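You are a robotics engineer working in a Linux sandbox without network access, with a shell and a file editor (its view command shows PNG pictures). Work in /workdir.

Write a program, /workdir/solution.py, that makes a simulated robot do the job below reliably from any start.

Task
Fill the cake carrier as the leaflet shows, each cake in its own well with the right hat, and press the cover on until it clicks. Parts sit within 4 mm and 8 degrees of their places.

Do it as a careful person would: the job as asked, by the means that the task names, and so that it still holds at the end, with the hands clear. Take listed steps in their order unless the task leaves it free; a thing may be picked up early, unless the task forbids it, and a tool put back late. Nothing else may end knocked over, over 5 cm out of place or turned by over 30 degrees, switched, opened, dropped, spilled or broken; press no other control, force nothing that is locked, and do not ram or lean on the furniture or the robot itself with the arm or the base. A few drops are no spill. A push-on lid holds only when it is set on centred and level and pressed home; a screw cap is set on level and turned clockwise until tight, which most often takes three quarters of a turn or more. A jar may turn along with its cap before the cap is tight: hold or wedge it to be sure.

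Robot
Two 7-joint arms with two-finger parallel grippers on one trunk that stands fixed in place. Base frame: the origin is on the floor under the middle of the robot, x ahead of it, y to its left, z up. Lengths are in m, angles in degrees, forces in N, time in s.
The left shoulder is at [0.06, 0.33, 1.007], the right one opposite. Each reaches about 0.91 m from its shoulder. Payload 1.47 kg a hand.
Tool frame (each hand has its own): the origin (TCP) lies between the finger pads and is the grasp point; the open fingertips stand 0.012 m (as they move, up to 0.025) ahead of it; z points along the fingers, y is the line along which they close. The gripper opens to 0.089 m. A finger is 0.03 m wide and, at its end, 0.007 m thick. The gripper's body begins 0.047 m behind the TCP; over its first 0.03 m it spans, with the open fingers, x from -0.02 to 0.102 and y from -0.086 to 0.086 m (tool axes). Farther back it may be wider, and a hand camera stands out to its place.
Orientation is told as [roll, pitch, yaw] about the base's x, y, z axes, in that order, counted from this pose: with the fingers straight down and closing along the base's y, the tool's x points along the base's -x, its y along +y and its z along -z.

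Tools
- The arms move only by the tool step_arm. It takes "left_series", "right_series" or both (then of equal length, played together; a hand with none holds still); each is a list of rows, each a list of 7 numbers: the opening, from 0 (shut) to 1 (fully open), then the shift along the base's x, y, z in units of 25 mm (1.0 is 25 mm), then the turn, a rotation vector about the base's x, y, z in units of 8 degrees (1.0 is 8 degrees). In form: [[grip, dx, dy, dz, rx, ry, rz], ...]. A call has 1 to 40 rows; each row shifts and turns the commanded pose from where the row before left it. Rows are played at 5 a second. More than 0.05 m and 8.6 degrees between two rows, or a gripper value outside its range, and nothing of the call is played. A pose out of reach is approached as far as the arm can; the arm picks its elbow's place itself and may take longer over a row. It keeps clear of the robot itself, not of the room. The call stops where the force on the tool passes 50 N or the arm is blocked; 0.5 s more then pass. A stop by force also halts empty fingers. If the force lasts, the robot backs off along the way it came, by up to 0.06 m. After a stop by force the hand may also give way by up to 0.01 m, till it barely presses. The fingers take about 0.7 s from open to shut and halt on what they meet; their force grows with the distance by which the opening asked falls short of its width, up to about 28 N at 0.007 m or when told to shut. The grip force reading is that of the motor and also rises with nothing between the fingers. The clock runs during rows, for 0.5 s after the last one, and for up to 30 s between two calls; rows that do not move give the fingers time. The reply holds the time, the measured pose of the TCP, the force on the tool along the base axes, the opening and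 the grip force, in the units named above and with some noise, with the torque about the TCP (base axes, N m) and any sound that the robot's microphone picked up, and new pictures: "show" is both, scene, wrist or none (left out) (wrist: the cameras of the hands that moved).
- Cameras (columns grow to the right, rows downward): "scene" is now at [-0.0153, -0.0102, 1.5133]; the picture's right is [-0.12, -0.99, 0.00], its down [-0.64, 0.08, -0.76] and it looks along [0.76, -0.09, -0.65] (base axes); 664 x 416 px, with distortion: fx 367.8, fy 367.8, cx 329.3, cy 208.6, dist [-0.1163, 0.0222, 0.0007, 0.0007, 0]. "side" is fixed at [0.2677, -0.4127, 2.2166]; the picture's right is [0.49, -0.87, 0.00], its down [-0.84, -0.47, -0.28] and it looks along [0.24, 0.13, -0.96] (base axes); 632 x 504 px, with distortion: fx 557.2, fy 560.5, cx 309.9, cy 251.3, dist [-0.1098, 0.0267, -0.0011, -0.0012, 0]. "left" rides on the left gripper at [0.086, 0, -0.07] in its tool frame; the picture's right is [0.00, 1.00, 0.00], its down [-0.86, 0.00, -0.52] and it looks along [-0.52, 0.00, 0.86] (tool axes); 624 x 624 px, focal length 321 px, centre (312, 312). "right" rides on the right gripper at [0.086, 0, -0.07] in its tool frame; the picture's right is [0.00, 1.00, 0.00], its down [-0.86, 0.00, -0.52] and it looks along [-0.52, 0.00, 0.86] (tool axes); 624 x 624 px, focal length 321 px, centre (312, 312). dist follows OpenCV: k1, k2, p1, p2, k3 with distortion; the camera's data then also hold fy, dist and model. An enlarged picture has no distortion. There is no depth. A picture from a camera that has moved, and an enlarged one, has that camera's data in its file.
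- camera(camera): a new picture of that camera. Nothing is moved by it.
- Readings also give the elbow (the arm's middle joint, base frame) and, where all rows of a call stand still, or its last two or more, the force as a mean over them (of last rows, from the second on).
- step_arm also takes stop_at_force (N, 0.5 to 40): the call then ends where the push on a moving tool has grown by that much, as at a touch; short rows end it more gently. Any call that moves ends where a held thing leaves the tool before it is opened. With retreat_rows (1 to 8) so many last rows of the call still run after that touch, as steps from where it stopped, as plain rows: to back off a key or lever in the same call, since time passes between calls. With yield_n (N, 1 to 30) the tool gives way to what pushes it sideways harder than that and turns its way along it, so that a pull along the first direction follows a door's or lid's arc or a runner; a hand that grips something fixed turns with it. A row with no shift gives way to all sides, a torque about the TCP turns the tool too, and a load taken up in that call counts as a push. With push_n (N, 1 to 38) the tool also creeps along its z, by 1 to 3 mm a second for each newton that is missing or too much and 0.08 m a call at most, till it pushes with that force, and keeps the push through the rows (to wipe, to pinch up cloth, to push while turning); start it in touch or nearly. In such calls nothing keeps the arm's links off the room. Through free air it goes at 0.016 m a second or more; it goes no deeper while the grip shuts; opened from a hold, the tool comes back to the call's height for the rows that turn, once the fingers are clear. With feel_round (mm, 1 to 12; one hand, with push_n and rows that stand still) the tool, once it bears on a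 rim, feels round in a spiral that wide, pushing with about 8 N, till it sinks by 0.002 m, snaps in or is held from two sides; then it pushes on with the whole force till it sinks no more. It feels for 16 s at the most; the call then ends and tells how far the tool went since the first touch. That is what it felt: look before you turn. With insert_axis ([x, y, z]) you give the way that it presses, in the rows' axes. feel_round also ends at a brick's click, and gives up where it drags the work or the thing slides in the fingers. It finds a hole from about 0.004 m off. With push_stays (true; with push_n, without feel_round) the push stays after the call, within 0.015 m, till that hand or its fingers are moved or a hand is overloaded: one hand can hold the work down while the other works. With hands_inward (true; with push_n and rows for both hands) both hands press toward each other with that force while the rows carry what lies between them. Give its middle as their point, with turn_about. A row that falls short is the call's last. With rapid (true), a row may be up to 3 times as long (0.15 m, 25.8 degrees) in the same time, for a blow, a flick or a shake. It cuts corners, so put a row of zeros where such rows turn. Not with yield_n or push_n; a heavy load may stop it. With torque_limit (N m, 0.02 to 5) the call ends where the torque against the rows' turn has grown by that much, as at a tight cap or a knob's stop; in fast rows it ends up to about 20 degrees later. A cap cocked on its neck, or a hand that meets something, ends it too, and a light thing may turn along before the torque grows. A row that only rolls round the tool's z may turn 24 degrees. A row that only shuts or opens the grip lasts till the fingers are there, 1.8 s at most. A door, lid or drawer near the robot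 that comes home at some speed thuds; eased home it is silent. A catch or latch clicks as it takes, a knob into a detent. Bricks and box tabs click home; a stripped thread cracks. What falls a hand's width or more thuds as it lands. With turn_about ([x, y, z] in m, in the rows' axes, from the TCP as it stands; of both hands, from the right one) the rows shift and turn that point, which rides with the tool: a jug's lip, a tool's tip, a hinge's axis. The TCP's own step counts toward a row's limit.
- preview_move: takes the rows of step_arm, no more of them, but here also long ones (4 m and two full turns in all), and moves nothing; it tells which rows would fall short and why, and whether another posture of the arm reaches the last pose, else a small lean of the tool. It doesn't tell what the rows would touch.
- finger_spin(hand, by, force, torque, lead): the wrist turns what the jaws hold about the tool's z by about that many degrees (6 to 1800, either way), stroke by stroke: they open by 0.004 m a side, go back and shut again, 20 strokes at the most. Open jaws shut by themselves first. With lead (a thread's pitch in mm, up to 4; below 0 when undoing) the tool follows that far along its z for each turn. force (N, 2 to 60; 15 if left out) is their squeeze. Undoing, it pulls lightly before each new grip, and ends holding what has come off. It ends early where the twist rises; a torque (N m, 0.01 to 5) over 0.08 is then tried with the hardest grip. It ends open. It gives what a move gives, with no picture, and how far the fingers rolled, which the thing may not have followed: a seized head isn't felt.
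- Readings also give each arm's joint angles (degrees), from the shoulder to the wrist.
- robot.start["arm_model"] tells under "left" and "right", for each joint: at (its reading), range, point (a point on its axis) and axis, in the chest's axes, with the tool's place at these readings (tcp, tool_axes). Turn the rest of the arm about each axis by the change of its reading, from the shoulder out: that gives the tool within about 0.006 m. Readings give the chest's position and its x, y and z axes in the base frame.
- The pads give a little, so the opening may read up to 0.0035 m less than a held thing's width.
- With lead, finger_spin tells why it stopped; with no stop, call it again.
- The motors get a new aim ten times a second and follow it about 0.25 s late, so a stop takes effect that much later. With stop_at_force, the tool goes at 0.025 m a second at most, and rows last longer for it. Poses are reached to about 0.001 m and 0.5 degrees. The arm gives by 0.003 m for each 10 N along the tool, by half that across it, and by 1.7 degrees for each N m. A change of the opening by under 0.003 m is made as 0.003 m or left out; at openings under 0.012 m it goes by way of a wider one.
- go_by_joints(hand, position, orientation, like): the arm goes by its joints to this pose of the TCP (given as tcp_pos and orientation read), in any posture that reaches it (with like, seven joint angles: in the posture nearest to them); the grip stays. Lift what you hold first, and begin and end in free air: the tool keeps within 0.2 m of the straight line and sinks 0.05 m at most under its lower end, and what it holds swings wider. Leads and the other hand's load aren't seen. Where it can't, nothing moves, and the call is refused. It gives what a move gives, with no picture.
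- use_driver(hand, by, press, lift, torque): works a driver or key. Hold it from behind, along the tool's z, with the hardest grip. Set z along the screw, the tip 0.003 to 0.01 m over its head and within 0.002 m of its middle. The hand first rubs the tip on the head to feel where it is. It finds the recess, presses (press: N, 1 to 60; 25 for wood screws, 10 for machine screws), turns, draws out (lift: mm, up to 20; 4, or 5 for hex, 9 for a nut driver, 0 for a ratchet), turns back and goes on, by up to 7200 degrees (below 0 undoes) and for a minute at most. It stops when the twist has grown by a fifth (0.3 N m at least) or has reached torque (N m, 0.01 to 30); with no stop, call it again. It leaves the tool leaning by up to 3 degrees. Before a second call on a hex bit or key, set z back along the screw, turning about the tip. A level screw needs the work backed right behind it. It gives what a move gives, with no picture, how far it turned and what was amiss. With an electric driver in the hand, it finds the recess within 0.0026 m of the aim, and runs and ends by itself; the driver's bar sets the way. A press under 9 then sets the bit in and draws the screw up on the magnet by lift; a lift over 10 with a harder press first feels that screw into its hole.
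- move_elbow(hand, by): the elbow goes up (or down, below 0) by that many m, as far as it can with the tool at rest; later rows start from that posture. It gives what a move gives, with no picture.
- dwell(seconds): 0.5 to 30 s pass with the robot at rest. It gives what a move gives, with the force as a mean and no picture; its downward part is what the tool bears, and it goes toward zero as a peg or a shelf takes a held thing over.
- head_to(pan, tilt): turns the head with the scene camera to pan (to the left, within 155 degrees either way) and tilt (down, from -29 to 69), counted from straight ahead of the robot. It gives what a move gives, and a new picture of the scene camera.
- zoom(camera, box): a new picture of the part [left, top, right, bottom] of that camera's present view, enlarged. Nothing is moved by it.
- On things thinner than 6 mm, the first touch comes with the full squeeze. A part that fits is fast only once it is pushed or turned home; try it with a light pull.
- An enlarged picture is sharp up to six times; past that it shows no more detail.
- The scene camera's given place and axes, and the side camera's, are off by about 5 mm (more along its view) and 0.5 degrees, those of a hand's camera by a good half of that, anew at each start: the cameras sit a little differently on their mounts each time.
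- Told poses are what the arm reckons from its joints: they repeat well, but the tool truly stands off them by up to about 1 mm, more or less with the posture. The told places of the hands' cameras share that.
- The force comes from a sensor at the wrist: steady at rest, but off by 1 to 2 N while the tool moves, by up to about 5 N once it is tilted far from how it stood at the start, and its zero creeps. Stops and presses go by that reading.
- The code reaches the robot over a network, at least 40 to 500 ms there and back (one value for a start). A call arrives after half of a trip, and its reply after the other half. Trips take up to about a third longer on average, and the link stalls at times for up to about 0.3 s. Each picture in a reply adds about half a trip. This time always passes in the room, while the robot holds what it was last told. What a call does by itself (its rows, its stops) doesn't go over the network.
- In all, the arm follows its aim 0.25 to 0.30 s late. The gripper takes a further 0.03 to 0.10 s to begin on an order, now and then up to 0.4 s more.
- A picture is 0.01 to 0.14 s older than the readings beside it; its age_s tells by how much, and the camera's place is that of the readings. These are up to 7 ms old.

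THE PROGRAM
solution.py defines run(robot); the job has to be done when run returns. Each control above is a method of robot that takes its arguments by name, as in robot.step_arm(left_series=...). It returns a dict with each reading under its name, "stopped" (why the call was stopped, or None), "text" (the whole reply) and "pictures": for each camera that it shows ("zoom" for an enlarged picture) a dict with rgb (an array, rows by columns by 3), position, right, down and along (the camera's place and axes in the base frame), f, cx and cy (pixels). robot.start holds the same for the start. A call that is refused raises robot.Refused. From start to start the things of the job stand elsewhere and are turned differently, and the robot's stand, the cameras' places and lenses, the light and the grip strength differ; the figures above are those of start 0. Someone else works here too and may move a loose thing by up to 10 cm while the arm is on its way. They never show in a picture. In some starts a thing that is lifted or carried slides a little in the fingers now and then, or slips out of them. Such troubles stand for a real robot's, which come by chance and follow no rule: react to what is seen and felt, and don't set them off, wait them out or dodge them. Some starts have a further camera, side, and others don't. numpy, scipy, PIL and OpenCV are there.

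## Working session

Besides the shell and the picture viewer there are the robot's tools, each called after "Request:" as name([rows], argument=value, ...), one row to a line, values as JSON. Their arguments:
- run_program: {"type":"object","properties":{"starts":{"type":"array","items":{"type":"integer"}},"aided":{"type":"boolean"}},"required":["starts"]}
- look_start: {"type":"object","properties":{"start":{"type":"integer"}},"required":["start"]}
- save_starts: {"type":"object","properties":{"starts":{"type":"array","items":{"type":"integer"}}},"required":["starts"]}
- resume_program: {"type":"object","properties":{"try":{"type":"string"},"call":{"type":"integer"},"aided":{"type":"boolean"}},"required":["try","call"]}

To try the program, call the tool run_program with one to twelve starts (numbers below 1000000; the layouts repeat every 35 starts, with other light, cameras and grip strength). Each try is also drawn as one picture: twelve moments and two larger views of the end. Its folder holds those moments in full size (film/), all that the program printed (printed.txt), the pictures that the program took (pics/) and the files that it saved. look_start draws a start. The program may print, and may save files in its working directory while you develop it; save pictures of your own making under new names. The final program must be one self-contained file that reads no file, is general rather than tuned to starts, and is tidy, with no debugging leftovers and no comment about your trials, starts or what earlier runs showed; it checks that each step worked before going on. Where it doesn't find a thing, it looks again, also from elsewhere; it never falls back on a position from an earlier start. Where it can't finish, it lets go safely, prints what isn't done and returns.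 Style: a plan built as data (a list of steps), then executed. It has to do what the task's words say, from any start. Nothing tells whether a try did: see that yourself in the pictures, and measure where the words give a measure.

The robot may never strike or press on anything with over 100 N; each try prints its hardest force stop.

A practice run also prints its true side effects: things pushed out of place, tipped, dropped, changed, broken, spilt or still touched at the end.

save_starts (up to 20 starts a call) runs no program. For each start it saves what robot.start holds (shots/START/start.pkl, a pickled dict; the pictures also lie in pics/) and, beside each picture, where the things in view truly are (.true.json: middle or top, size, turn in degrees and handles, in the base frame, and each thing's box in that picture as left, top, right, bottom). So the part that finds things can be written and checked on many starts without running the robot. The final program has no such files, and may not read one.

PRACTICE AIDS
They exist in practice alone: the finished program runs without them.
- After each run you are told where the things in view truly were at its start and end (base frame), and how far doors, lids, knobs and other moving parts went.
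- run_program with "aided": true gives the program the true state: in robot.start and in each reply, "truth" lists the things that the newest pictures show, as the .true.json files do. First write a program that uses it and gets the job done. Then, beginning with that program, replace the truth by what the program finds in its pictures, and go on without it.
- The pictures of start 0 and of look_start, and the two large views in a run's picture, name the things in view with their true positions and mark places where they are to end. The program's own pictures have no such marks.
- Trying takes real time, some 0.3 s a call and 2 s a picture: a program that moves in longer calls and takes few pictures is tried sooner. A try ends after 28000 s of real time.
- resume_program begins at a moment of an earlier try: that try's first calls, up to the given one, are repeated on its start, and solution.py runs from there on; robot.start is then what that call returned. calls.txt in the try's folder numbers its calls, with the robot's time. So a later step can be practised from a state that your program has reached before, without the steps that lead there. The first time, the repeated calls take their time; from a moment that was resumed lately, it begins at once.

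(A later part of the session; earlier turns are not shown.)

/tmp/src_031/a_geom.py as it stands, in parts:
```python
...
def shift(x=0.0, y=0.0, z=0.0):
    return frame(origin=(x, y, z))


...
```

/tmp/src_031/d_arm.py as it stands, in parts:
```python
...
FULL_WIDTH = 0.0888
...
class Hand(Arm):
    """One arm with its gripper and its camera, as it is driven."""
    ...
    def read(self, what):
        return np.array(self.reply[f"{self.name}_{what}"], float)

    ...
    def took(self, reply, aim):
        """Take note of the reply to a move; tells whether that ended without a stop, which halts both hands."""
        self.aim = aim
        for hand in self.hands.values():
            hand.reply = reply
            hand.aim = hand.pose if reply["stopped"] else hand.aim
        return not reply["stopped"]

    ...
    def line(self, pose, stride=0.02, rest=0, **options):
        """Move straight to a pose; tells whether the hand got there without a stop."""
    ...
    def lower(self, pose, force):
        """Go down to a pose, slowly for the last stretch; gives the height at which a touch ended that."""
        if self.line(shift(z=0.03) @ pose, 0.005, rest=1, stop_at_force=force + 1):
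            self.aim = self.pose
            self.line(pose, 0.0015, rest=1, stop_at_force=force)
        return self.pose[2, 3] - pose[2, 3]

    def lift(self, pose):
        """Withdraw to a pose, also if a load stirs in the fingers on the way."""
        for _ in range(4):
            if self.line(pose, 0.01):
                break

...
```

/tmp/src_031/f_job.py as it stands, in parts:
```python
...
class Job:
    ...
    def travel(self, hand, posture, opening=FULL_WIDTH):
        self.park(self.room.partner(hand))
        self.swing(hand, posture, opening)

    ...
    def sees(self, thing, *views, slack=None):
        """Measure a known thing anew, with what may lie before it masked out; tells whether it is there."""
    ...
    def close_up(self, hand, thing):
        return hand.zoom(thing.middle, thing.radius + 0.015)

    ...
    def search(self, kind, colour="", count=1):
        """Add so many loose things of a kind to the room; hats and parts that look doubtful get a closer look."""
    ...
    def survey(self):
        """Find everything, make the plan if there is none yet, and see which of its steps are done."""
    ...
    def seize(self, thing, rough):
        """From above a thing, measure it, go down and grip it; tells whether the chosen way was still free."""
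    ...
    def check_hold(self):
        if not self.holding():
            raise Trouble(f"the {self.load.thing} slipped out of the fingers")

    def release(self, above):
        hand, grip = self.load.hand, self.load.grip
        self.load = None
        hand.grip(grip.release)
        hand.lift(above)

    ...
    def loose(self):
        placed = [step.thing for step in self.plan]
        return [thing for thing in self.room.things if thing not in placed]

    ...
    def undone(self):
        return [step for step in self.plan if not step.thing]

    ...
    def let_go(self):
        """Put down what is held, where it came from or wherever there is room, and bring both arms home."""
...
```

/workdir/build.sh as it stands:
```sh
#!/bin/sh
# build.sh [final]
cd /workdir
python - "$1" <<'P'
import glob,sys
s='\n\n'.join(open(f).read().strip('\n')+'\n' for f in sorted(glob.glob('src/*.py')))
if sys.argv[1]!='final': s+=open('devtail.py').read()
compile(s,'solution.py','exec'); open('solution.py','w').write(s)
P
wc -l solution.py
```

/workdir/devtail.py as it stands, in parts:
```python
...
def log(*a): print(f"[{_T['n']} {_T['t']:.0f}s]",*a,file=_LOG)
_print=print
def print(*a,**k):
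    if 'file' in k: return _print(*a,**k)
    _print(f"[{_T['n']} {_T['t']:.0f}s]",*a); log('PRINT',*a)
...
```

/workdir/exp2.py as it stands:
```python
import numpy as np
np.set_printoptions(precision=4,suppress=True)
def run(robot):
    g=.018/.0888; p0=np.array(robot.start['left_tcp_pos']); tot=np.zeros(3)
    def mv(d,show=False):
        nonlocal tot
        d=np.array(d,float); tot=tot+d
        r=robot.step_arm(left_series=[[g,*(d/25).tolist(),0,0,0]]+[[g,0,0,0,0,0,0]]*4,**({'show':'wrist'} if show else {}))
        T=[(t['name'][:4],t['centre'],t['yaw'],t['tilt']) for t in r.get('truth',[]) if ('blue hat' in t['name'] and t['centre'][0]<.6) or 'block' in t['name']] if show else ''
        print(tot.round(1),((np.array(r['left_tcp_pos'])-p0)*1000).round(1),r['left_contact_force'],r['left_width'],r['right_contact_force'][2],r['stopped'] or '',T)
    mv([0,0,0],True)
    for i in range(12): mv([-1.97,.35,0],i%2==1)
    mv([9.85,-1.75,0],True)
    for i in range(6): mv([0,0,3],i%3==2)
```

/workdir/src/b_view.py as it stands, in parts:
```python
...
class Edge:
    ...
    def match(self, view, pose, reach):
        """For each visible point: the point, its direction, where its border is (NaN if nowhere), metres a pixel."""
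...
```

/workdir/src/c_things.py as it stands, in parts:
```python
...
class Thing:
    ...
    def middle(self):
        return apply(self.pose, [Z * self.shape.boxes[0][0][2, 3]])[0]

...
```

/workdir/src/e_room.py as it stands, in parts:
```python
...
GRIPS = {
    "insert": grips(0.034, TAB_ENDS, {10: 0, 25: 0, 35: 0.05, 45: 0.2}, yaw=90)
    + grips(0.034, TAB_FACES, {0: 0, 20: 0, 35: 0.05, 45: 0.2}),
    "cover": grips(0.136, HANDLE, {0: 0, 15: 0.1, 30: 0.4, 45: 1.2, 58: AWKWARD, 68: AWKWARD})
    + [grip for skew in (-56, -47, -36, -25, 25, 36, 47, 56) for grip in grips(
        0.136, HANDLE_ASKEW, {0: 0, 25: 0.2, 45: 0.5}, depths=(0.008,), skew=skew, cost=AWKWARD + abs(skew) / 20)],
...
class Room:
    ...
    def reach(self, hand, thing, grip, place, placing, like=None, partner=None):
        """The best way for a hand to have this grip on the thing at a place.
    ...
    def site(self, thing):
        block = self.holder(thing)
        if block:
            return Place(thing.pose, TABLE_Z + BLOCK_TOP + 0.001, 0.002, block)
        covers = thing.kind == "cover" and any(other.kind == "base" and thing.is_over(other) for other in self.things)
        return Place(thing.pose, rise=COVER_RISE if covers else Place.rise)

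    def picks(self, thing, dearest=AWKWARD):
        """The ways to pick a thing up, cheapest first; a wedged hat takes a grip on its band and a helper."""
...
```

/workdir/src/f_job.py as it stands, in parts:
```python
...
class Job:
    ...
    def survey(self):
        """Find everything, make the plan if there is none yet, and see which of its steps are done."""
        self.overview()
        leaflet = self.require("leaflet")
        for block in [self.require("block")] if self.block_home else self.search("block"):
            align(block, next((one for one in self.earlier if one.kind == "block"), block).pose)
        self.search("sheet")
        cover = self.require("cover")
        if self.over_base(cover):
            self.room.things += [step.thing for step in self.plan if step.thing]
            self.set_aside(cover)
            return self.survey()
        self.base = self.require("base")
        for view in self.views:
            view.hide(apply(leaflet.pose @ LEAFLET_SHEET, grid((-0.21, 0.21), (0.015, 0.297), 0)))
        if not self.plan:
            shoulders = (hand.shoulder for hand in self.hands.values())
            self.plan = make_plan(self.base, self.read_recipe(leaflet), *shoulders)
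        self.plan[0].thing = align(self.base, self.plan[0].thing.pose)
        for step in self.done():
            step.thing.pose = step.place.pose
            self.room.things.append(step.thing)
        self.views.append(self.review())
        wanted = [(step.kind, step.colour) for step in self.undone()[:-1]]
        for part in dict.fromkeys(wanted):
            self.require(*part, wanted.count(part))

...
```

```bash
cd /workdir && cat > a.py <<'E'
import glob,re
for run in sorted(glob.glob('runs/02[0-9]_start*')+glob.glob('runs/03*_start*')):
    try: L=open(run+'/log.txt').read().split('\n')
    except: continue
    out=[]
    for i,l in enumerate(L):
        m=re.match(r'\[(\d+) .*lower short.* w 0.06[5-7]',l)
        if not m: continue
        n=int(m[1]); ev=''
        for k in L[i+1:i+8]:
            c=re.match(r'\[(\d+) ',k)
            if not c: break
            if 'left the tool' in k: ev+=f" L+{int(c[1])-n}r{(re.search(r'row (\d+)',k) or [0,'j'])[1]}"
            if 'NOT HOLDING' in k: ev+=f' LOST+{int(c[1])-n}'; break
            if '  hold ' in k: ev+=' F'+k.split()[-1]; break
        if 'L' in ev: out.append(f'{n}:{ev}')
    if out: print(run[5:],' | '.join(out))
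E
python a.py; cat runs/02[0-9]_start*/log.txt runs/03*_start*/log.txt | grep -c "lower short.* w 0.06[5-7]"
```

```text
020_start2 204: LOST+1 | 251: L+1r3 F3.4
020_start3 69: L+1r3 F2.5 | 90: L+2r8 LOST+3 | 200: L+1r3 F2.5 | 245: L+1r3 F1.7
020_start8 94: LOST+1
021_start7 104: LOST+2
024_start13 98: LOST+2
024_start18 168: L+2r8 LOST+4
024_start5 143: LOST+2
024_start6 93: L+1r3 F3.0 | 193: L+1r3 L+2r4 LOST+4
025_start12 91: L+2r1 LOST+2
025_start6 241: L+1r3 F3.2
030_start0 120: LOST+3
030_start12 178: L+1r3 F3.9 | 284: L+3rj L+3rj LOST+5 | 362: L+2r5 LOST+5
030_start2 174: L+2r8 LOST+5 | 342: L+1r3 F4.8 | 678: L+4r1 LOST+7
030_start3 328: L+2r8 LOST+5 | 1064: LOST+3
030_start6 142: L+2r1 L+3r4 LOST+6 | 298: L+1r3 L+2r5 LOST+5
030_start7 386: LOST+3 | 715: L+2r4 F3.1
031_start12 183: L+1r3 L+2r4 LOST+5
031_start2 103: L+1r3 F3.7
031_start7 606: L+1r3 L+2r3 LOST+5
378
```

```bash
cd /workdir && cat > a.py <<'E'
import glob,re,collections
import numpy as np
S=collections.defaultdict(list); FF=collections.defaultdict(list); HH=collections.defaultdict(list); SL=collections.defaultdict(list)
for run in sorted(glob.glob('runs/02[0-9]_start*')+glob.glob('runs/03*_start*')):
    try: L=open(run+'/log.txt').read().split('\n')
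    except: continue
    s=int(run.split('start')[1])
    for i,l in enumerate(L):
        if 'slipped out' in l and not any('INJECT' in k for k in L[max(i-8,0):i]): S[s].append(run[5:8]+':'+l.split('the ')[1].split(' slipped')[0].split()[-1])
        if 'hold True' in l and run[5:8]>'023':
            w,f=map(float,l.split()[-2:])
            if ' cake ' in l: FF[s].append((w*1000,f))
            if ' hat ' in l and w>.022:
                HH[s].append(f); sh=np.array(re.search(r'shift \[(.*?)\] \[(.*?)\]',l)[2].split(),float); 
                if np.abs(sh).max()>5: SL[s].append(int(np.abs(sh).max()))
for s in sorted(FF): F=np.array(FF[s]); print(s,len(F),'w',F[:,0].mean().round(2),'F',F[:,1].mean().round(1),F[:,1].std().round(1),'hatF',np.mean(HH[s]).round(1),SL[s],S[s])
E
python a.py; cat runs/020_start3/printed.txt | head; grep -n "cake" exp.py exp2.py | head
```

```text
0 16 w 44.62 F 4.5 0.5 hatF 16.8 [5] []
1 6 w 44.63 F 3.3 0.3 hatF 15.0 [5] []
2 24 w 44.31 F 4.2 0.6 hatF 16.9 [] ['030:cake', '030:cake']
3 20 w 44.5 F 3.3 0.5 hatF 16.2 [] ['020:cake', '030:cake']
4 32 w 44.61 F 3.5 0.3 hatF 15.7 [] []
5 18 w 44.62 F 4.2 0.4 hatF 16.2 [] []
6 27 w 44.45 F 3.4 1.1 hatF 19.2 [] ['024:cake', '024:hat', '025:hat', '025:hat', '025:hat', '025:hat', '030:cake', '030:cake']
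7 22 w 44.35 F 3.8 0.8 hatF 17.7 [] ['030:hat', '031:cake']
8 6 w 44.65 F 3.2 0.4 hatF 14.7 [17] []
9 12 w 44.8 F 3.7 0.4 hatF 14.7 [] []
11 6 w 44.75 F 3.8 0.3 hatF 15.0 [] []
12 25 w 44.55 F 3.5 0.4 hatF 16.3 [5] ['030:cake', '031:cake']
13 20 w 44.43 F 3.4 0.4 hatF 15.3 [22] []
14 6 w 44.73 F 3.7 0.4 hatF 14.2 [] []
15 6 w 44.57 F 3.7 0.4 hatF 16.3 [] []
16 6 w 44.67 F 4.0 0.1 hatF 16.3 [] []
17 19 w 45.07 F 4.1 0.3 hatF 14.7 [] ['024:hat', '025:hat', '025:hat', '025:hat', '025:hat']
18 7 w 44.59 F 4.3 0.5 hatF 16.2 [] ['024:cake']
19 6 w 44.87 F 4.0 0.4 hatF 15.1 [5, 6, 6] ['024:hat']
[93 176s] the red velvet cake slipped out of the fingers
[151 275s] no blue hat is to be seen
[523 971s] The carrier is filled and its cover has clicked home.
calls 523 sim 971s real 928s cpu 83s
exp.py:51:    close(L,'insert',.26,0); close(L,'cake',.22,.06)
```

```bash
cd /workdir; sed -n 604,610p runs/031_start7/calls.txt; cat > solution.py <<'E'
import numpy as np
def run(robot):
    r=robot.start; print(r['time_s'],r['left_tcp_pos'],r['left_width'],r['left_finger_force'])
    robot.step_arm(left_series=[[.066/.0888,0,0,0,0,0,0]],show='wrist')
E
```

```text
604 1322.9 s step_arm
605 1326.1 s step_arm
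606 1331.4 s step_arm
607 1333.8 s step_arm
608 1335.7 s step_arm
609 1337.9 s step_arm
610 1339.8 s step_arm
```

Request:
resume_program(try="031_start7", call=607)

```text
start 7: the program ran to its end; ended at 1334 s after 1 calls; force stops 0; side effects: none; picture: runs/032_start7/film.png
truly, at the start (base frame, m): teal carrier base middle [0.673, 0.038, 0.751], turned 25.0 degrees; white six well insert middle [0.744, 0.359, 0.761], turned -87.0 degrees; lemon bite cake middle [0.585, 0.352, 0.767], turned -78.0 degrees; blue hat pick middle [0.693, -0.17, 0.75], turned -174.0 degrees; red velvet bite cake middle [0.486, 0.421, 0.767], turned -78.0 degrees; green hat pick middle [0.661, -0.371, 0.75], turned 147.0 degrees; chocolate bite cake middle [0.599, 0.524, 0.763], turned 141.0 degrees; pink hat pick middle [0.53, -0.369, 0.751], turned 162.0 degrees; chocolate bite cake middle [0.577, 0.275, 0.767], turned -157.0 degrees; pink hat pick middle [0.591, -0.457, 0.75], turned 61.0 degrees; red velvet bite cake middle [0.507, 0.228, 0.767], turned 30.0 degrees; green hat pick middle [0.537, -0.153, 0.751], turned -22.0 degrees; lemon bite cake middle [0.505, 0.335, 0.767], turned -78.0 degrees; blue hat pick middle [0.676, -0.3, 0.751], turned -153.0 degrees; clear carrier cover middle [0.854, -0.273, 0.811], turned -8.0 degrees; pick block middle [0.604, -0.273, 0.752], turned -84.0 degrees
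truly, at the end (base frame, m): teal carrier base middle [0.673, 0.037, 0.751], turned 25.0 degrees; white six well insert middle [0.675, 0.037, 0.765], turned -155.0 degrees; lemon bite cake middle [0.728, 0.105, 0.767], turned -138.0 degrees; blue hat pick middle [0.728, 0.105, 0.806], turned -97.0 degrees; red velvet bite cake middle [0.693, 0.0, 0.767], turned -36.0 degrees; green hat pick middle [0.693, 0.0, 0.806], turned -78.0 degrees; chocolate bite cake middle [0.76, 0.033, 0.767], turned 91.0 degrees; pink hat pick middle [0.761, 0.033, 0.806], turned -37.0 degrees; chocolate bite cake middle [0.782, 0.335, 0.763], turned 172.0 degrees; pink hat pick middle [0.624, 0.031, 0.77], turned 165.0 degrees; red velvet bite cake middle [0.66, 0.073, 0.767], turned -146.0 degrees; green hat pick middle [0.707, 0.303, 0.75], turned 3.0 degrees; lemon bite cake middle [0.624, -0.032, 0.767], turned -94.0 degrees; blue hat pick middle [0.676, -0.3, 0.751], turned -153.0 degrees; clear carrier cover middle [0.854, -0.273, 0.811], turned -8.0 degrees; small baking sheet middle [0.545, 0.343, 0.742], turned -78.0 degrees
1331.7 [0.782, 0.3364, 0.7881] 0.0449 4.5
```

```bash
cd /workdir && cat > exp3.py <<'E'

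def _exp(robot):
    job=Job(robot); job.survey()
    P={('lemon',0):(.043,0,6),('lemon',1):(.043,1,6),('red velvet',0):(.0415,0,4),('red velvet',1):(.0415,1,4),('chocolate',0):(.040,0,3),('chocolate',1):(.040,1,3)}
    cur={}; g0=Hand.grip
    def grip(s,o):
        if o==cur['sq'] and s.opening>.06:
            if cur['slow']:
                rows=[[w/FULL_WIDTH]+[0]*6 for w in (o+.0105,o+.007,o+.0035)]
                s.took(s.robot.step_arm(**{s.name+'_series':rows}),s.aim)
            g0(s,o); cur['ev']+=f" c{s.read('finger_force')}"+'L'*bool(s.reply['stopped'])
        else: g0(s,o)
    Hand.grip=grip; cur['sq']=-1
    for (c,i),(sq,slow,n) in P.items():
        for g in GRIPS['cake']: g.squeeze=sq; g.width=sq+.002
        cur.update(sq=sq,slow=slow,ev='')
        for k in range(n):
            try:
                th=sorted((t for t in job.loose() if t.kind=='cake' and t.colour==c),key=lambda t:t.middle[1]+.7*t.middle[0])[i]
                if not k: at=th.middle.round(3)
                job.room.tried=[]; r=job.room.picks(th)[0]; job.travel(r.hand,r.posture,r.grip.approach)
                if not job.seize(th,r): continue
                cur['ev']+=f' q{th.share:.2f}'
                p=r.hand.aim; r.hand.lift(shift(z=.05)@p); job.check_hold(); r.hand.line(r.hand.aim,rest=10)
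                cur['ev']+=f" w{r.hand.read('width')*1000:.1f} F{r.hand.read('finger_force')}"
                job.check_hold(); r.hand.lower(p,3); job.check_hold(); job.release(shift(z=.08)@p); cur['ev']+=' |'
            except Trouble as e:
                cur['ev']+=f' <{str(e)[-22:]}> |'
                try: job.let_go(); job.survey()
                except Trouble as e: print(e)
        _print(c,at,sq,'slow'*slow,cur['ev'])
    job.let_go()
_run=_exp
E
./build.sh; cat exp3.py >> solution.py; sed -i 's/        wanted = \[(step.kind, step.colour) for step in self.undone()\[:-1\]\]/        wanted = [(step.kind, step.colour) for step in self.undone()[:7]]/' solution.py; grep -c "undone()\[:7\]" solution.py
```

```text
2018 solution.py
1
```

Request:
run_program(starts=[7,0,3,6], aided=true)

```text
start 7: the program ran to its end; ended at 1072 s after 434 calls; force stops 0; side effects: pc cake5 broken; picture: runs/033_start7/film.png
truly, at the start (base frame, m): teal carrier base middle [0.673, 0.038, 0.751], turned 25.0 degrees; white six well insert middle [0.744, 0.359, 0.761], turned -87.0 degrees; lemon bite cake middle [0.585, 0.352, 0.767], turned -78.0 degrees; blue hat pick middle [0.693, -0.17, 0.75], turned -174.0 degrees; red velvet bite cake middle [0.486, 0.421, 0.767], turned -78.0 degrees; green hat pick middle [0.661, -0.371, 0.75], turned 147.0 degrees; chocolate bite cake middle [0.599, 0.524, 0.763], turned 141.0 degrees; pink hat pick middle [0.53, -0.369, 0.751], turned 162.0 degrees; chocolate bite cake middle [0.577, 0.275, 0.767], turned -157.0 degrees; pink hat pick middle [0.591, -0.457, 0.75], turned 61.0 degrees; red velvet bite cake middle [0.507, 0.228, 0.767], turned 30.0 degrees; green hat pick middle [0.537, -0.153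, 0.751], turned -22.0 degrees; lemon bite cake middle [0.505, 0.335, 0.767], turned -78.0 degrees; blue hat pick middle [0.676, -0.3, 0.751], turned -153.0 degrees; clear carrier cover middle [0.854, -0.273, 0.811], turned -8.0 degrees; pick block middle [0.604, -0.273, 0.752], turned -84.0 degrees
truly, at the end (base frame, m): teal carrier base middle [0.673, 0.038, 0.751], turned 25.0 degrees; white six well insert middle [0.744, 0.359, 0.761], turned -87.0 degrees; lemon bite cake middle [0.591, 0.351, 0.767], turned -77.0 degrees; blue hat pick middle [0.693, -0.17, 0.75], turned -174.0 degrees; red velvet bite cake middle [0.488, 0.42, 0.767], turned -72.0 degrees; green hat pick middle [0.661, -0.371, 0.75], turned 147.0 degrees; chocolate bite cake middle [0.601, 0.524, 0.763], turned 143.0 degrees; pink hat pick middle [0.53, -0.369, 0.751], turned 162.0 degrees; chocolate bite cake middle [0.578, 0.275, 0.767], turned -156.0 degrees; pink hat pick middle [0.591, -0.457, 0.75], turned 61.0 degrees; red velvet bite cake middle [0.509, 0.227, 0.767], turned 29.0 degrees; green hat pick middle [0.537, -0.153, 0.751], turned -22.0 degrees; lemon bite cake middle [0.507, 0.342, 0.767], turned -65.0 degrees; blue hat pick middle [0.676, -0.3, 0.751], turned -153.0 degrees; clear carrier cover middle [0.854, -0.273, 0.811], turned -8.0 degrees; pick block middle [0.604, -0.273, 0.752], turned -84.0 degrees
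lemon [0.505 0.334 0.768] 0.043   c3.9 q0.96 w44.9 F3.8 | c0.2L < the lemon cake missed> | c2.6 q0.82 w44.0 F2.2 | c2.4 q0.88 w43.6 F1.9 | c6.7L q0.84 <ped out of the fingers> | c2.5 q0.69 w44.0 F2.8 |
lemon [0.586 0.351 0.769] 0.043 slow  c9.8L q0.93 w43.6 F0.9 | c3.5L q0.86 w44.4 F3.0 | c1.0 q0.87 w44.9 F3.0 | c3.2L q0.86 w43.6 F2.6 | c5.6L q0.83 w44.0 F3.0 | c4.2L q0.92 w43.6 F2.6 |
red velvet [0.508 0.228 0.77 ] 0.0415   c5.2 q0.99 w43.1 F5.7 | c6.0 q0.98 w42.9 F6.4 | c5.1 q0.93 w43.1 F5.4 | c5.8 q0.96 w43.6 F5.4 |
red velvet [0.487 0.42  0.768] 0.0415 slow  c6.1 q0.94 w43.1 F5.2 | c5.3 q0.93 w43.1 F5.2 | c6.1 q0.95 w43.1 F6.2 | c4.4 q0.98 w43.6 F4.7 |
chocolate [0.577 0.275 0.77 ] 0.04   c6.6 q0.87 w42.0 F6.8 | c6.6 q0.87 w42.9 F6.4 | c7.8 q0.92 w42.5 F7.4 |
chocolate [0.599 0.523 0.768] 0.04 slow  c6.6 q0.85 w42.5 F6.0 | c8.4L q0.88 w41.6 F3.9 | c7.7L q0.76 w40.7 F3.5 |
calls 434 sim 1072s real 1038s cpu 29s mem 293

start 0: the program ran to its end; ended at 965 s after 425 calls; force stops 0; side effects: none; picture: runs/033_start0/film.png
truly, at the start (base frame, m): teal carrier base middle [0.674, -0.088, 0.751], turned 93.0 degrees; white six well insert middle [0.775, 0.228, 0.761], turned -89.0 degrees; lemon bite cake middle [0.628, 0.232, 0.767], turned -88.0 degrees; blue hat pick middle [0.724, -0.506, 0.75], turned -86.0 degrees; red velvet bite cake middle [0.511, 0.326, 0.767], turned 150.0 degrees; green hat pick middle [0.701, -0.44, 0.75], turned -139.0 degrees; chocolate bite cake middle [0.609, 0.321, 0.767], turned 6.0 degrees; pink hat pick middle [0.544, -0.156, 0.75], turned 0.0 degrees; chocolate bite cake middle [0.611, 0.139, 0.767], turned -40.0 degrees; pink hat pick middle [0.543, -0.594, 0.751], turned 126.0 degrees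; red velvet bite cake middle [0.502, 0.13, 0.765], turned -94.0 degrees; green hat pick middle [0.804, -0.297, 0.751], turned -169.0 degrees; lemon bite cake middle [0.531, 0.241, 0.767], turned 4.0 degrees; blue hat pick middle [0.694, -0.239, 0.751], turned -4.0 degrees; clear carrier cover middle [0.86, -0.425, 0.811], turned -162.0 degrees; pick block middle [0.596, -0.377, 0.752], turned -87.0 degrees
truly, at the end (base frame, m): teal carrier base middle [0.674, -0.088, 0.751], turned 93.0 degrees; white six well insert middle [0.775, 0.228, 0.761], turned -89.0 degrees; lemon bite cake middle [0.633, 0.23, 0.767], turned -87.0 degrees; blue hat pick middle [0.724, -0.506, 0.75], turned -86.0 degrees; red velvet bite cake middle [0.515, 0.323, 0.767], turned 149.0 degrees; green hat pick middle [0.701, -0.44, 0.75], turned -139.0 degrees; chocolate bite cake middle [0.61, 0.32, 0.767], turned 6.0 degrees; pink hat pick middle [0.544, -0.156, 0.75], turned 0.0 degrees; chocolate bite cake middle [0.611, 0.138, 0.767], turned -39.0 degrees; pink hat pick middle [0.543, -0.594, 0.751], turned 126.0 degrees; red velvet bite cake middle [0.505, 0.13, 0.765], turned -95.0 degrees; green hat pick middle [0.804, -0.297, 0.751], turned -169.0 degrees; lemon bite cake middle [0.532, 0.238, 0.767], turned 5.0 degrees; blue hat pick middle [0.694, -0.239, 0.751], turned -4.0 degrees; clear carrier cover middle [0.86, -0.425, 0.811], turned -162.0 degrees; pick block middle [0.596, -0.377, 0.752], turned -87.0 degrees
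lemon [0.531 0.24  0.769] 0.043   c4.4 q0.94 w44.3 F3.9 | c5.0 q0.92 w44.7 F4.6 | c4.6 q0.95 w45.1 F3.8 | c4.5 q0.95 w44.7 F4.3 | c5.3 q0.95 w44.3 F5.0 | c4.9 q0.97 w44.7 F4.1 |
lemon [0.629 0.231 0.769] 0.043 slow  c8.0L q0.96 w44.1 F3.8 | c4.1 q0.95 w44.3 F3.8 | c3.7 q0.95 w44.3 F4.1 | c9.0L q0.95 <ped out of the fingers> | c4.7 q0.96 w44.1 F4.7 | c3.8 q0.91 w44.1 F3.8 |
red velvet [0.501 0.131 0.767] 0.0415   c6.7 q0.87 w42.8 F5.7 | c6.8 q0.82 w43.3 F6.7 | c4.9 q0.84 w43.7 F6.2 | c5.6 q0.90 w43.3 F6.0 |
red velvet [0.511 0.325 0.768] 0.0415 slow  c6.0 q0.88 w43.3 F6.3 | c5.9 q0.92 w44.1 F5.7 | c6.2 q0.90 w43.7 F6.6 | c5.4 q0.97 w44.1 F5.3 |
chocolate [0.611 0.138 0.771] 0.04   c7.7 q0.95 w42.8 F7.3 | c8.2 q0.97 w42.0 F7.7 | c8.7 q0.99 w42.4 F8.3 |
chocolate [0.609 0.32  0.768] 0.04 slow  c7.7 q0.88 w42.8 F7.8 | c8.8 q0.92 w42.4 F9.2 | c8.8 q0.94 w42.4 F8.4 |
calls 425 sim 964s real 988s cpu 27s mem 295

start 3: the program ran to its end; ended at 853 s after 400 calls; force stops 0; side effects: none; picture: runs/033_start3/film.png
truly, at the start (base frame, m): teal carrier base middle [0.698, -0.08, 0.751], turned 71.0 degrees; white six well insert middle [0.732, 0.239, 0.761], turned -99.0 degrees; lemon bite cake middle [0.572, 0.227, 0.767], turned -91.0 degrees; blue hat pick middle [0.599, -0.582, 0.75], turned -108.0 degrees; red velvet bite cake middle [0.463, 0.372, 0.766], turned -134.0 degrees; green hat pick middle [0.458, -0.435, 0.751], turned -6.0 degrees; chocolate bite cake middle [0.59, 0.437, 0.763], turned 161.0 degrees; pink hat pick middle [0.462, -0.566, 0.75], turned 41.0 degrees; chocolate bite cake middle [0.57, 0.139, 0.767], turned -91.0 degrees; pink hat pick middle [0.419, -0.393, 0.75], turned 80.0 degrees; red velvet bite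 cake middle [0.462, 0.158, 0.767], turned -174.0 degrees; green hat pick middle [0.498, -0.209, 0.759], turned -179.0 degrees; lemon bite cake middle [0.442, 0.231, 0.765], turned 166.0 degrees; blue hat pick middle [0.745, -0.545, 0.75], turned -81.0 degrees; clear carrier cover middle [0.732, -0.384, 0.811], turned -178.0 degrees; pick block middle [0.507, -0.367, 0.752], turned -91.0 degrees
truly, at the end (base frame, m): teal carrier base middle [0.698, -0.08, 0.751], turned 71.0 degrees; white six well insert middle [0.732, 0.239, 0.761], turned -99.0 degrees; lemon bite cake middle [0.574, 0.223, 0.767], turned -89.0 degrees; blue hat pick middle [0.599, -0.582, 0.75], turned -108.0 degrees; red velvet bite cake middle [0.465, 0.37, 0.766], turned -132.0 degrees; green hat pick middle [0.458, -0.435, 0.751], turned -6.0 degrees; chocolate bite cake middle [0.592, 0.435, 0.763], turned 161.0 degrees; pink hat pick middle [0.462, -0.566, 0.75], turned 41.0 degrees; chocolate bite cake middle [0.571, 0.138, 0.767], turned -91.0 degrees; pink hat pick middle [0.419, -0.393, 0.75], turned 80.0 degrees; red velvet bite cake middle [0.463, 0.157, 0.767], turned -174.0 degrees; green hat pick middle [0.498, -0.209, 0.759], turned -179.0 degrees; lemon bite cake middle [0.444, 0.228, 0.765], turned 167.0 degrees; blue hat pick middle [0.745, -0.545, 0.75], turned -81.0 degrees; clear carrier cover middle [0.732, -0.384, 0.811], turned -178.0 degrees; pick block middle [0.507, -0.367, 0.752], turned -91.0 degrees
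lemon [0.441 0.229 0.769] 0.043   c3.5 q1.00 w44.7 F3.9 | c3.5 q0.98 w45.3 F2.8 | c2.7 q0.99 w44.7 F3.1 | c3.5 q0.97 w44.7 F2.5 | c2.9 q0.97 w44.1 F4.0 | c3.9 q0.98 w44.4 F3.2 |
lemon [0.571 0.225 0.768] 0.043 slow  c3.1L q0.97 w44.1 F3.3 | c4.4 q0.98 w44.4 F3.8 | c3.1 q0.89 w44.1 F3.4 | c4.4L q0.92 w44.1 F2.1 | c2.5 q0.91 w44.1 F3.2 | c3.0 q0.88 w43.5 F2.6 |
red velvet [0.461 0.158 0.77 ] 0.0415   c5.7 q0.91 w43.2 F5.0 | c5.6 q0.94 w43.2 F5.4 | c4.6 q0.98 w43.5 F4.9 | c5.7 q0.96 w43.2 F5.5 |
red velvet [0.464 0.373 0.768] 0.0415 slow  c4.6 q0.89 w43.5 F4.0 | c5.3 q0.89 w43.5 F4.9 | c4.9 q0.92 w43.5 F5.0 | c5.4 q0.90 w42.9 F4.8 |
chocolate [0.57  0.138 0.77 ] 0.04   c6.2 q0.89 w42.3 F5.4 | c6.6 q0.90 w42.9 F6.4 | c6.5 q0.90 w42.9 F6.0 |
chocolate [0.589 0.435 0.768] 0.04 slow  c7.2 q0.91 w41.7 F6.2 | c7.0 q0.87 w42.0 F6.6 | c6.5 q0.87 w41.7 F5.0 |
calls 400 sim 852s real 867s cpu 21s mem 274

start 6: the program ran to its end; ended at 936 s after 423 calls; force stops 0; side effects: pc cake1 broken; picture: runs/033_start6/film.png
truly, at the start (base frame, m): teal carrier base middle [0.625, -0.177, 0.751], turned -95.0 degrees; white six well insert middle [0.737, 0.141, 0.761], turned -93.0 degrees; lemon bite cake middle [0.604, 0.128, 0.767], turned -95.0 degrees; blue hat pick middle [0.509, -0.379, 0.78], turned -171.0 degrees; red velvet bite cake middle [0.504, 0.212, 0.767], turned -120.0 degrees; green hat pick middle [0.445, -0.615, 0.757], turned 158.0 degrees; chocolate bite cake middle [0.611, 0.215, 0.767], turned -95.0 degrees; pink hat pick middle [0.639, -0.701, 0.75], turned 155.0 degrees; chocolate bite cake middle [0.596, 0.04, 0.767], turned -95.0 degrees; pink hat pick middle [0.717, -0.277, 0.758], turned 107.0 degrees; red velvet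 bite cake middle [0.487, -0.035, 0.763], turned 102.0 degrees; green hat pick middle [0.418, -0.421, 0.751], turned -44.0 degrees; lemon bite cake middle [0.522, 0.135, 0.767], turned -95.0 degrees; blue hat pick middle [0.786, -0.38, 0.751], turned 60.0 degrees; clear carrier cover middle [0.647, -0.471, 0.811], turned -97.0 degrees; pick block middle [0.491, -0.451, 0.752], turned -101.0 degrees
truly, at the end (base frame, m): teal carrier base middle [0.625, -0.177, 0.751], turned -95.0 degrees; white six well insert middle [0.737, 0.141, 0.761], turned -93.0 degrees; lemon bite cake middle [0.609, 0.128, 0.767], turned -95.0 degrees; blue hat pick middle [0.509, -0.379, 0.78], turned -171.0 degrees; red velvet bite cake middle [0.506, 0.211, 0.767], turned -116.0 degrees; green hat pick middle [0.445, -0.615, 0.757], turned 158.0 degrees; chocolate bite cake middle [0.613, 0.216, 0.767], turned -92.0 degrees; pink hat pick middle [0.639, -0.701, 0.75], turned 155.0 degrees; chocolate bite cake middle [0.598, 0.041, 0.767], turned -95.0 degrees; pink hat pick middle [0.717, -0.277, 0.758], turned 107.0 degrees; red velvet bite cake middle [0.489, -0.033, 0.763], turned 100.0 degrees; green hat pick middle [0.418, -0.421, 0.751], turned -44.0 degrees; lemon bite cake middle [0.526, 0.135, 0.767], turned -94.0 degrees; blue hat pick middle [0.786, -0.38, 0.751], turned 60.0 degrees; clear carrier cover middle [0.647, -0.471, 0.811], turned -97.0 degrees; pick block middle [0.491, -0.451, 0.752], turned -101.0 degrees
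lemon [0.521 0.135 0.769] 0.043   c3.9 q0.91 w44.9 F3.9 | c2.8 q0.93 w44.9 F4.5 | c4.2 q0.99 w44.9 F5.0 | c4.7L q0.92 w44.9 F4.0 | c4.2 q0.94 w44.6 F4.1 | c23.2L q0.93 w44.6 F3.5 |
lemon [0.603 0.128 0.77 ] 0.043 slow  c6.2L q0.89 w44.6 F3.9 | c4.2L q0.88 w44.6 F3.5 | c4.2L q0.87 w44.9 F3.2 | c6.6L q0.85 w44.6 F2.6 | c10.6L q0.88 w44.6 F3.0 | c4.7L q0.90 w44.9 F2.5 |
red velvet [ 0.487 -0.035  0.766] 0.0415   c8.0 q0.85 w43.2 F6.2 | c5.5 q0.86 w43.6 F5.6 | c4.8L q0.87 w42.9 F3.2 | c3.9 q0.79 w42.9 F3.5 |
red velvet [0.503 0.213 0.768] 0.0415 slow  c5.9 q0.92 w43.2 F5.8 | c6.5 q0.94 w42.9 F5.8 | c5.3 q0.93 w43.2 F4.8 | c6.9L q0.96 <ped out of the fingers> |
chocolate [0.596 0.041 0.77 ] 0.04   c10.0 q0.88 w42.2 F8.6 | c8.8 q0.88 w42.2 F8.4 | c9.0 q0.85 w41.9 F9.1 |
chocolate [0.611 0.216 0.771] 0.04 slow  c10.8L q0.89 w41.9 F7.0 | c5.9 q0.86 w42.9 F5.6 | c7.6 q0.84 w41.9 F6.3 |
calls 423 sim 936s real 938s cpu 29s mem 301
```

```bash
cd /workdir; grep "left the tool" runs/033_start*/log.txt | sed 's/.*stopped in//; s/: the held.*//' | sort | uniq -c; cat > exp3.py <<'E'

def _exp(robot):
    job=Job(robot); job.survey()
    cakes=[t for t in job.loose() if t.kind=='cake']; told=0
    R=lambda w,dz=0:[w/1000/FULL_WIDTH,0,0,dz/25,0,0,0]
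    P={'A fast3':[[R(43)]*3],
       'B fast1':[[R(43)]],
       'C fast10':[[R(43)]*10],
       'D slow3':[[R(53.5),R(50),R(46.5)],[R(43)]*3],
       'E slow1':[[R(53.5),R(50),R(46.5)],[R(43)]],
       'F slow10':[[R(53.5),R(50),R(46.5)],[R(43)]*10],
       'G air3':[[R(53.5),R(50),R(46.5),R(46.5,3)],[R(43)]*3],
       'H ramp':[[R(w) for w in (53.5,50,46.5,43,43,43)]]}
    out={k:'' for k in P}; names=list(P)
    for i,th in enumerate(cakes):
        r=job.room.picks(th)[0]; h=r.hand; job.travel(h,r.posture,r.grip.approach)
        job.sees(th,job.close_up(h,th)); f=job.room.reach(h,th,r.grip,job.room.site(th),False,r.pose)
        h.line(shift(z=.08)@f.pose); h.lower(f.pose,3)
        for k in range(8):
            n=names[(k*3+i*5)%8]; ev=''
            for rows in P[n]+[[R(43)]]*3:
                t=h.reply['time_s']; dz=sum(x[3] for x in rows)*.025
                h.took(robot.step_arm(**{h.name+'_series':rows}),shift(z=dz)@h.aim)
                ev+=f" {h.read('width')*1000-40:.1f}/{h.read('finger_force'):.0f}"
                if h.reply['stopped']:
                    ev+='L'+h.reply['stopped'].split()[3]+f"({h.reply['time_s']-t:.1f}s)"
                    if not told: told=1; log(h.reply['text'])
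            out[n]+=f"\n  {i}.{k}"+ev+f" z{h.read('contact_force')[2]:.0f}"
            h.opening=.043; h.line(f.pose,.002); h.grip(.066)
        h.lift(shift(z=.08)@f.pose)
    log('RESULT\n'+'\n'.join(k+v for k,v in out.items()))
    job.let_go()
_run=_exp
E
./build.sh; cat exp3.py >> solution.py; sed -i 's/        wanted = \[(step.kind, step.colour) for step in self.undone()\[:-1\]\]/        wanted = [(step.kind, step.colour) for step in self.undone()[:7]]/' solution.py
```

```text
      1  row 1 (left hand)
      2  row 2 (left hand)
      1  row 21 (left hand)
     34  row 3 (left hand)
      1  row 3 (right hand)
      1  row 4 (left hand)
2018 solution.py
```

Request:
run_program(starts=[7,6], aided=true)

```text
start 7: the program ran to its end; ended at 652 s after 373 calls; force stops 0; side effects: none; picture: runs/034_start7/film.png
truly, at the start (base frame, m): teal carrier base middle [0.673, 0.038, 0.751], turned 25.0 degrees; white six well insert middle [0.744, 0.359, 0.761], turned -87.0 degrees; lemon bite cake middle [0.585, 0.352, 0.767], turned -78.0 degrees; blue hat pick middle [0.693, -0.17, 0.75], turned -174.0 degrees; red velvet bite cake middle [0.486, 0.421, 0.767], turned -78.0 degrees; green hat pick middle [0.661, -0.371, 0.75], turned 147.0 degrees; chocolate bite cake middle [0.599, 0.524, 0.763], turned 141.0 degrees; pink hat pick middle [0.53, -0.369, 0.751], turned 162.0 degrees; chocolate bite cake middle [0.577, 0.275, 0.767], turned -157.0 degrees; pink hat pick middle [0.591, -0.457, 0.75], turned 61.0 degrees; red velvet bite cake middle [0.507, 0.228, 0.767], turned 30.0 degrees; green hat pick middle [0.537, -0.153, 0.751], turned -22.0 degrees; lemon bite cake middle [0.505, 0.335, 0.767], turned -78.0 degrees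; blue hat pick middle [0.676, -0.3, 0.751], turned -153.0 degrees; clear carrier cover middle [0.854, -0.273, 0.811], turned -8.0 degrees; pick block middle [0.604, -0.273, 0.752], turned -84.0 degrees
truly, at the end (base frame, m): teal carrier base middle [0.673, 0.038, 0.751], turned 25.0 degrees; white six well insert middle [0.744, 0.359, 0.761], turned -87.0 degrees; lemon bite cake middle [0.59, 0.354, 0.767], turned -77.0 degrees; blue hat pick middle [0.693, -0.17, 0.75], turned -174.0 degrees; red velvet bite cake middle [0.491, 0.421, 0.767], turned -77.0 degrees; green hat pick middle [0.661, -0.371, 0.75], turned 147.0 degrees; chocolate bite cake middle [0.603, 0.525, 0.763], turned 144.0 degrees; pink hat pick middle [0.53, -0.369, 0.751], turned 162.0 degrees; chocolate bite cake middle [0.581, 0.275, 0.767], turned -157.0 degrees; pink hat pick middle [0.591, -0.457, 0.75], turned 61.0 degrees; red velvet bite cake middle [0.513, 0.227, 0.767], turned 25.0 degrees; green hat pick middle [0.537, -0.153, 0.751], turned -22.0 degrees; lemon bite cake middle [0.51, 0.335, 0.767], turned -70.0 degrees; blue hat pick middle [0.676, -0.3, 0.751], turned -153.0 degrees; clear carrier cover middle [0.854, -0.273, 0.811], turned -8.0 degrees; pick block middle [0.604, -0.273, 0.752], turned -84.0 degrees
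calls 373 sim 651s real 846s cpu 11s mem 276

start 6: the program ran to its end; ended at 553 s after 382 calls; force stops 0; side effects: none; picture: runs/034_start6/film.png
truly, at the start (base frame, m): teal carrier base middle [0.625, -0.177, 0.751], turned -95.0 degrees; white six well insert middle [0.737, 0.141, 0.761], turned -93.0 degrees; lemon bite cake middle [0.604, 0.128, 0.767], turned -95.0 degrees; blue hat pick middle [0.509, -0.379, 0.78], turned -171.0 degrees; red velvet bite cake middle [0.504, 0.212, 0.767], turned -120.0 degrees; green hat pick middle [0.445, -0.615, 0.757], turned 158.0 degrees; chocolate bite cake middle [0.611, 0.215, 0.767], turned -95.0 degrees; pink hat pick middle [0.639, -0.701, 0.75], turned 155.0 degrees; chocolate bite cake middle [0.596, 0.04, 0.767], turned -95.0 degrees; pink hat pick middle [0.717, -0.277, 0.758], turned 107.0 degrees; red velvet bite cake middle [0.487, -0.035, 0.763], turned 102.0 degrees; green hat pick middle [0.418, -0.421, 0.751], turned -44.0 degrees; lemon bite cake middle [0.522, 0.135, 0.767], turned -95.0 degrees; blue hat pick middle [0.786, -0.38, 0.751], turned 60.0 degrees; clear carrier cover middle [0.647, -0.471, 0.811], turned -97.0 degrees; pick block middle [0.491, -0.451, 0.752], turned -101.0 degrees
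truly, at the end (base frame, m): teal carrier base middle [0.625, -0.177, 0.751], turned -95.0 degrees; white six well insert middle [0.737, 0.141, 0.761], turned -93.0 degrees; lemon bite cake middle [0.61, 0.125, 0.767], turned -98.0 degrees; blue hat pick middle [0.509, -0.379, 0.78], turned -171.0 degrees; red velvet bite cake middle [0.507, 0.21, 0.767], turned -117.0 degrees; green hat pick middle [0.445, -0.615, 0.757], turned 158.0 degrees; chocolate bite cake middle [0.614, 0.215, 0.767], turned -95.0 degrees; pink hat pick middle [0.639, -0.701, 0.75], turned 155.0 degrees; chocolate bite cake middle [0.599, 0.043, 0.767], turned -99.0 degrees; pink hat pick middle [0.717, -0.277, 0.758], turned 107.0 degrees; red velvet bite cake middle [0.489, -0.033, 0.763], turned 102.0 degrees; green hat pick middle [0.418, -0.421, 0.751], turned -44.0 degrees; lemon bite cake middle [0.545, 0.088, 0.767], turned -98.0 degrees; blue hat pick middle [0.786, -0.38, 0.751], turned 60.0 degrees; clear carrier cover middle [0.647, -0.471, 0.811], turned -97.0 degrees; pick block middle [0.491, -0.451, 0.752], turned -101.0 degrees
calls 382 sim 553s real 654s cpu 12s mem 276
```

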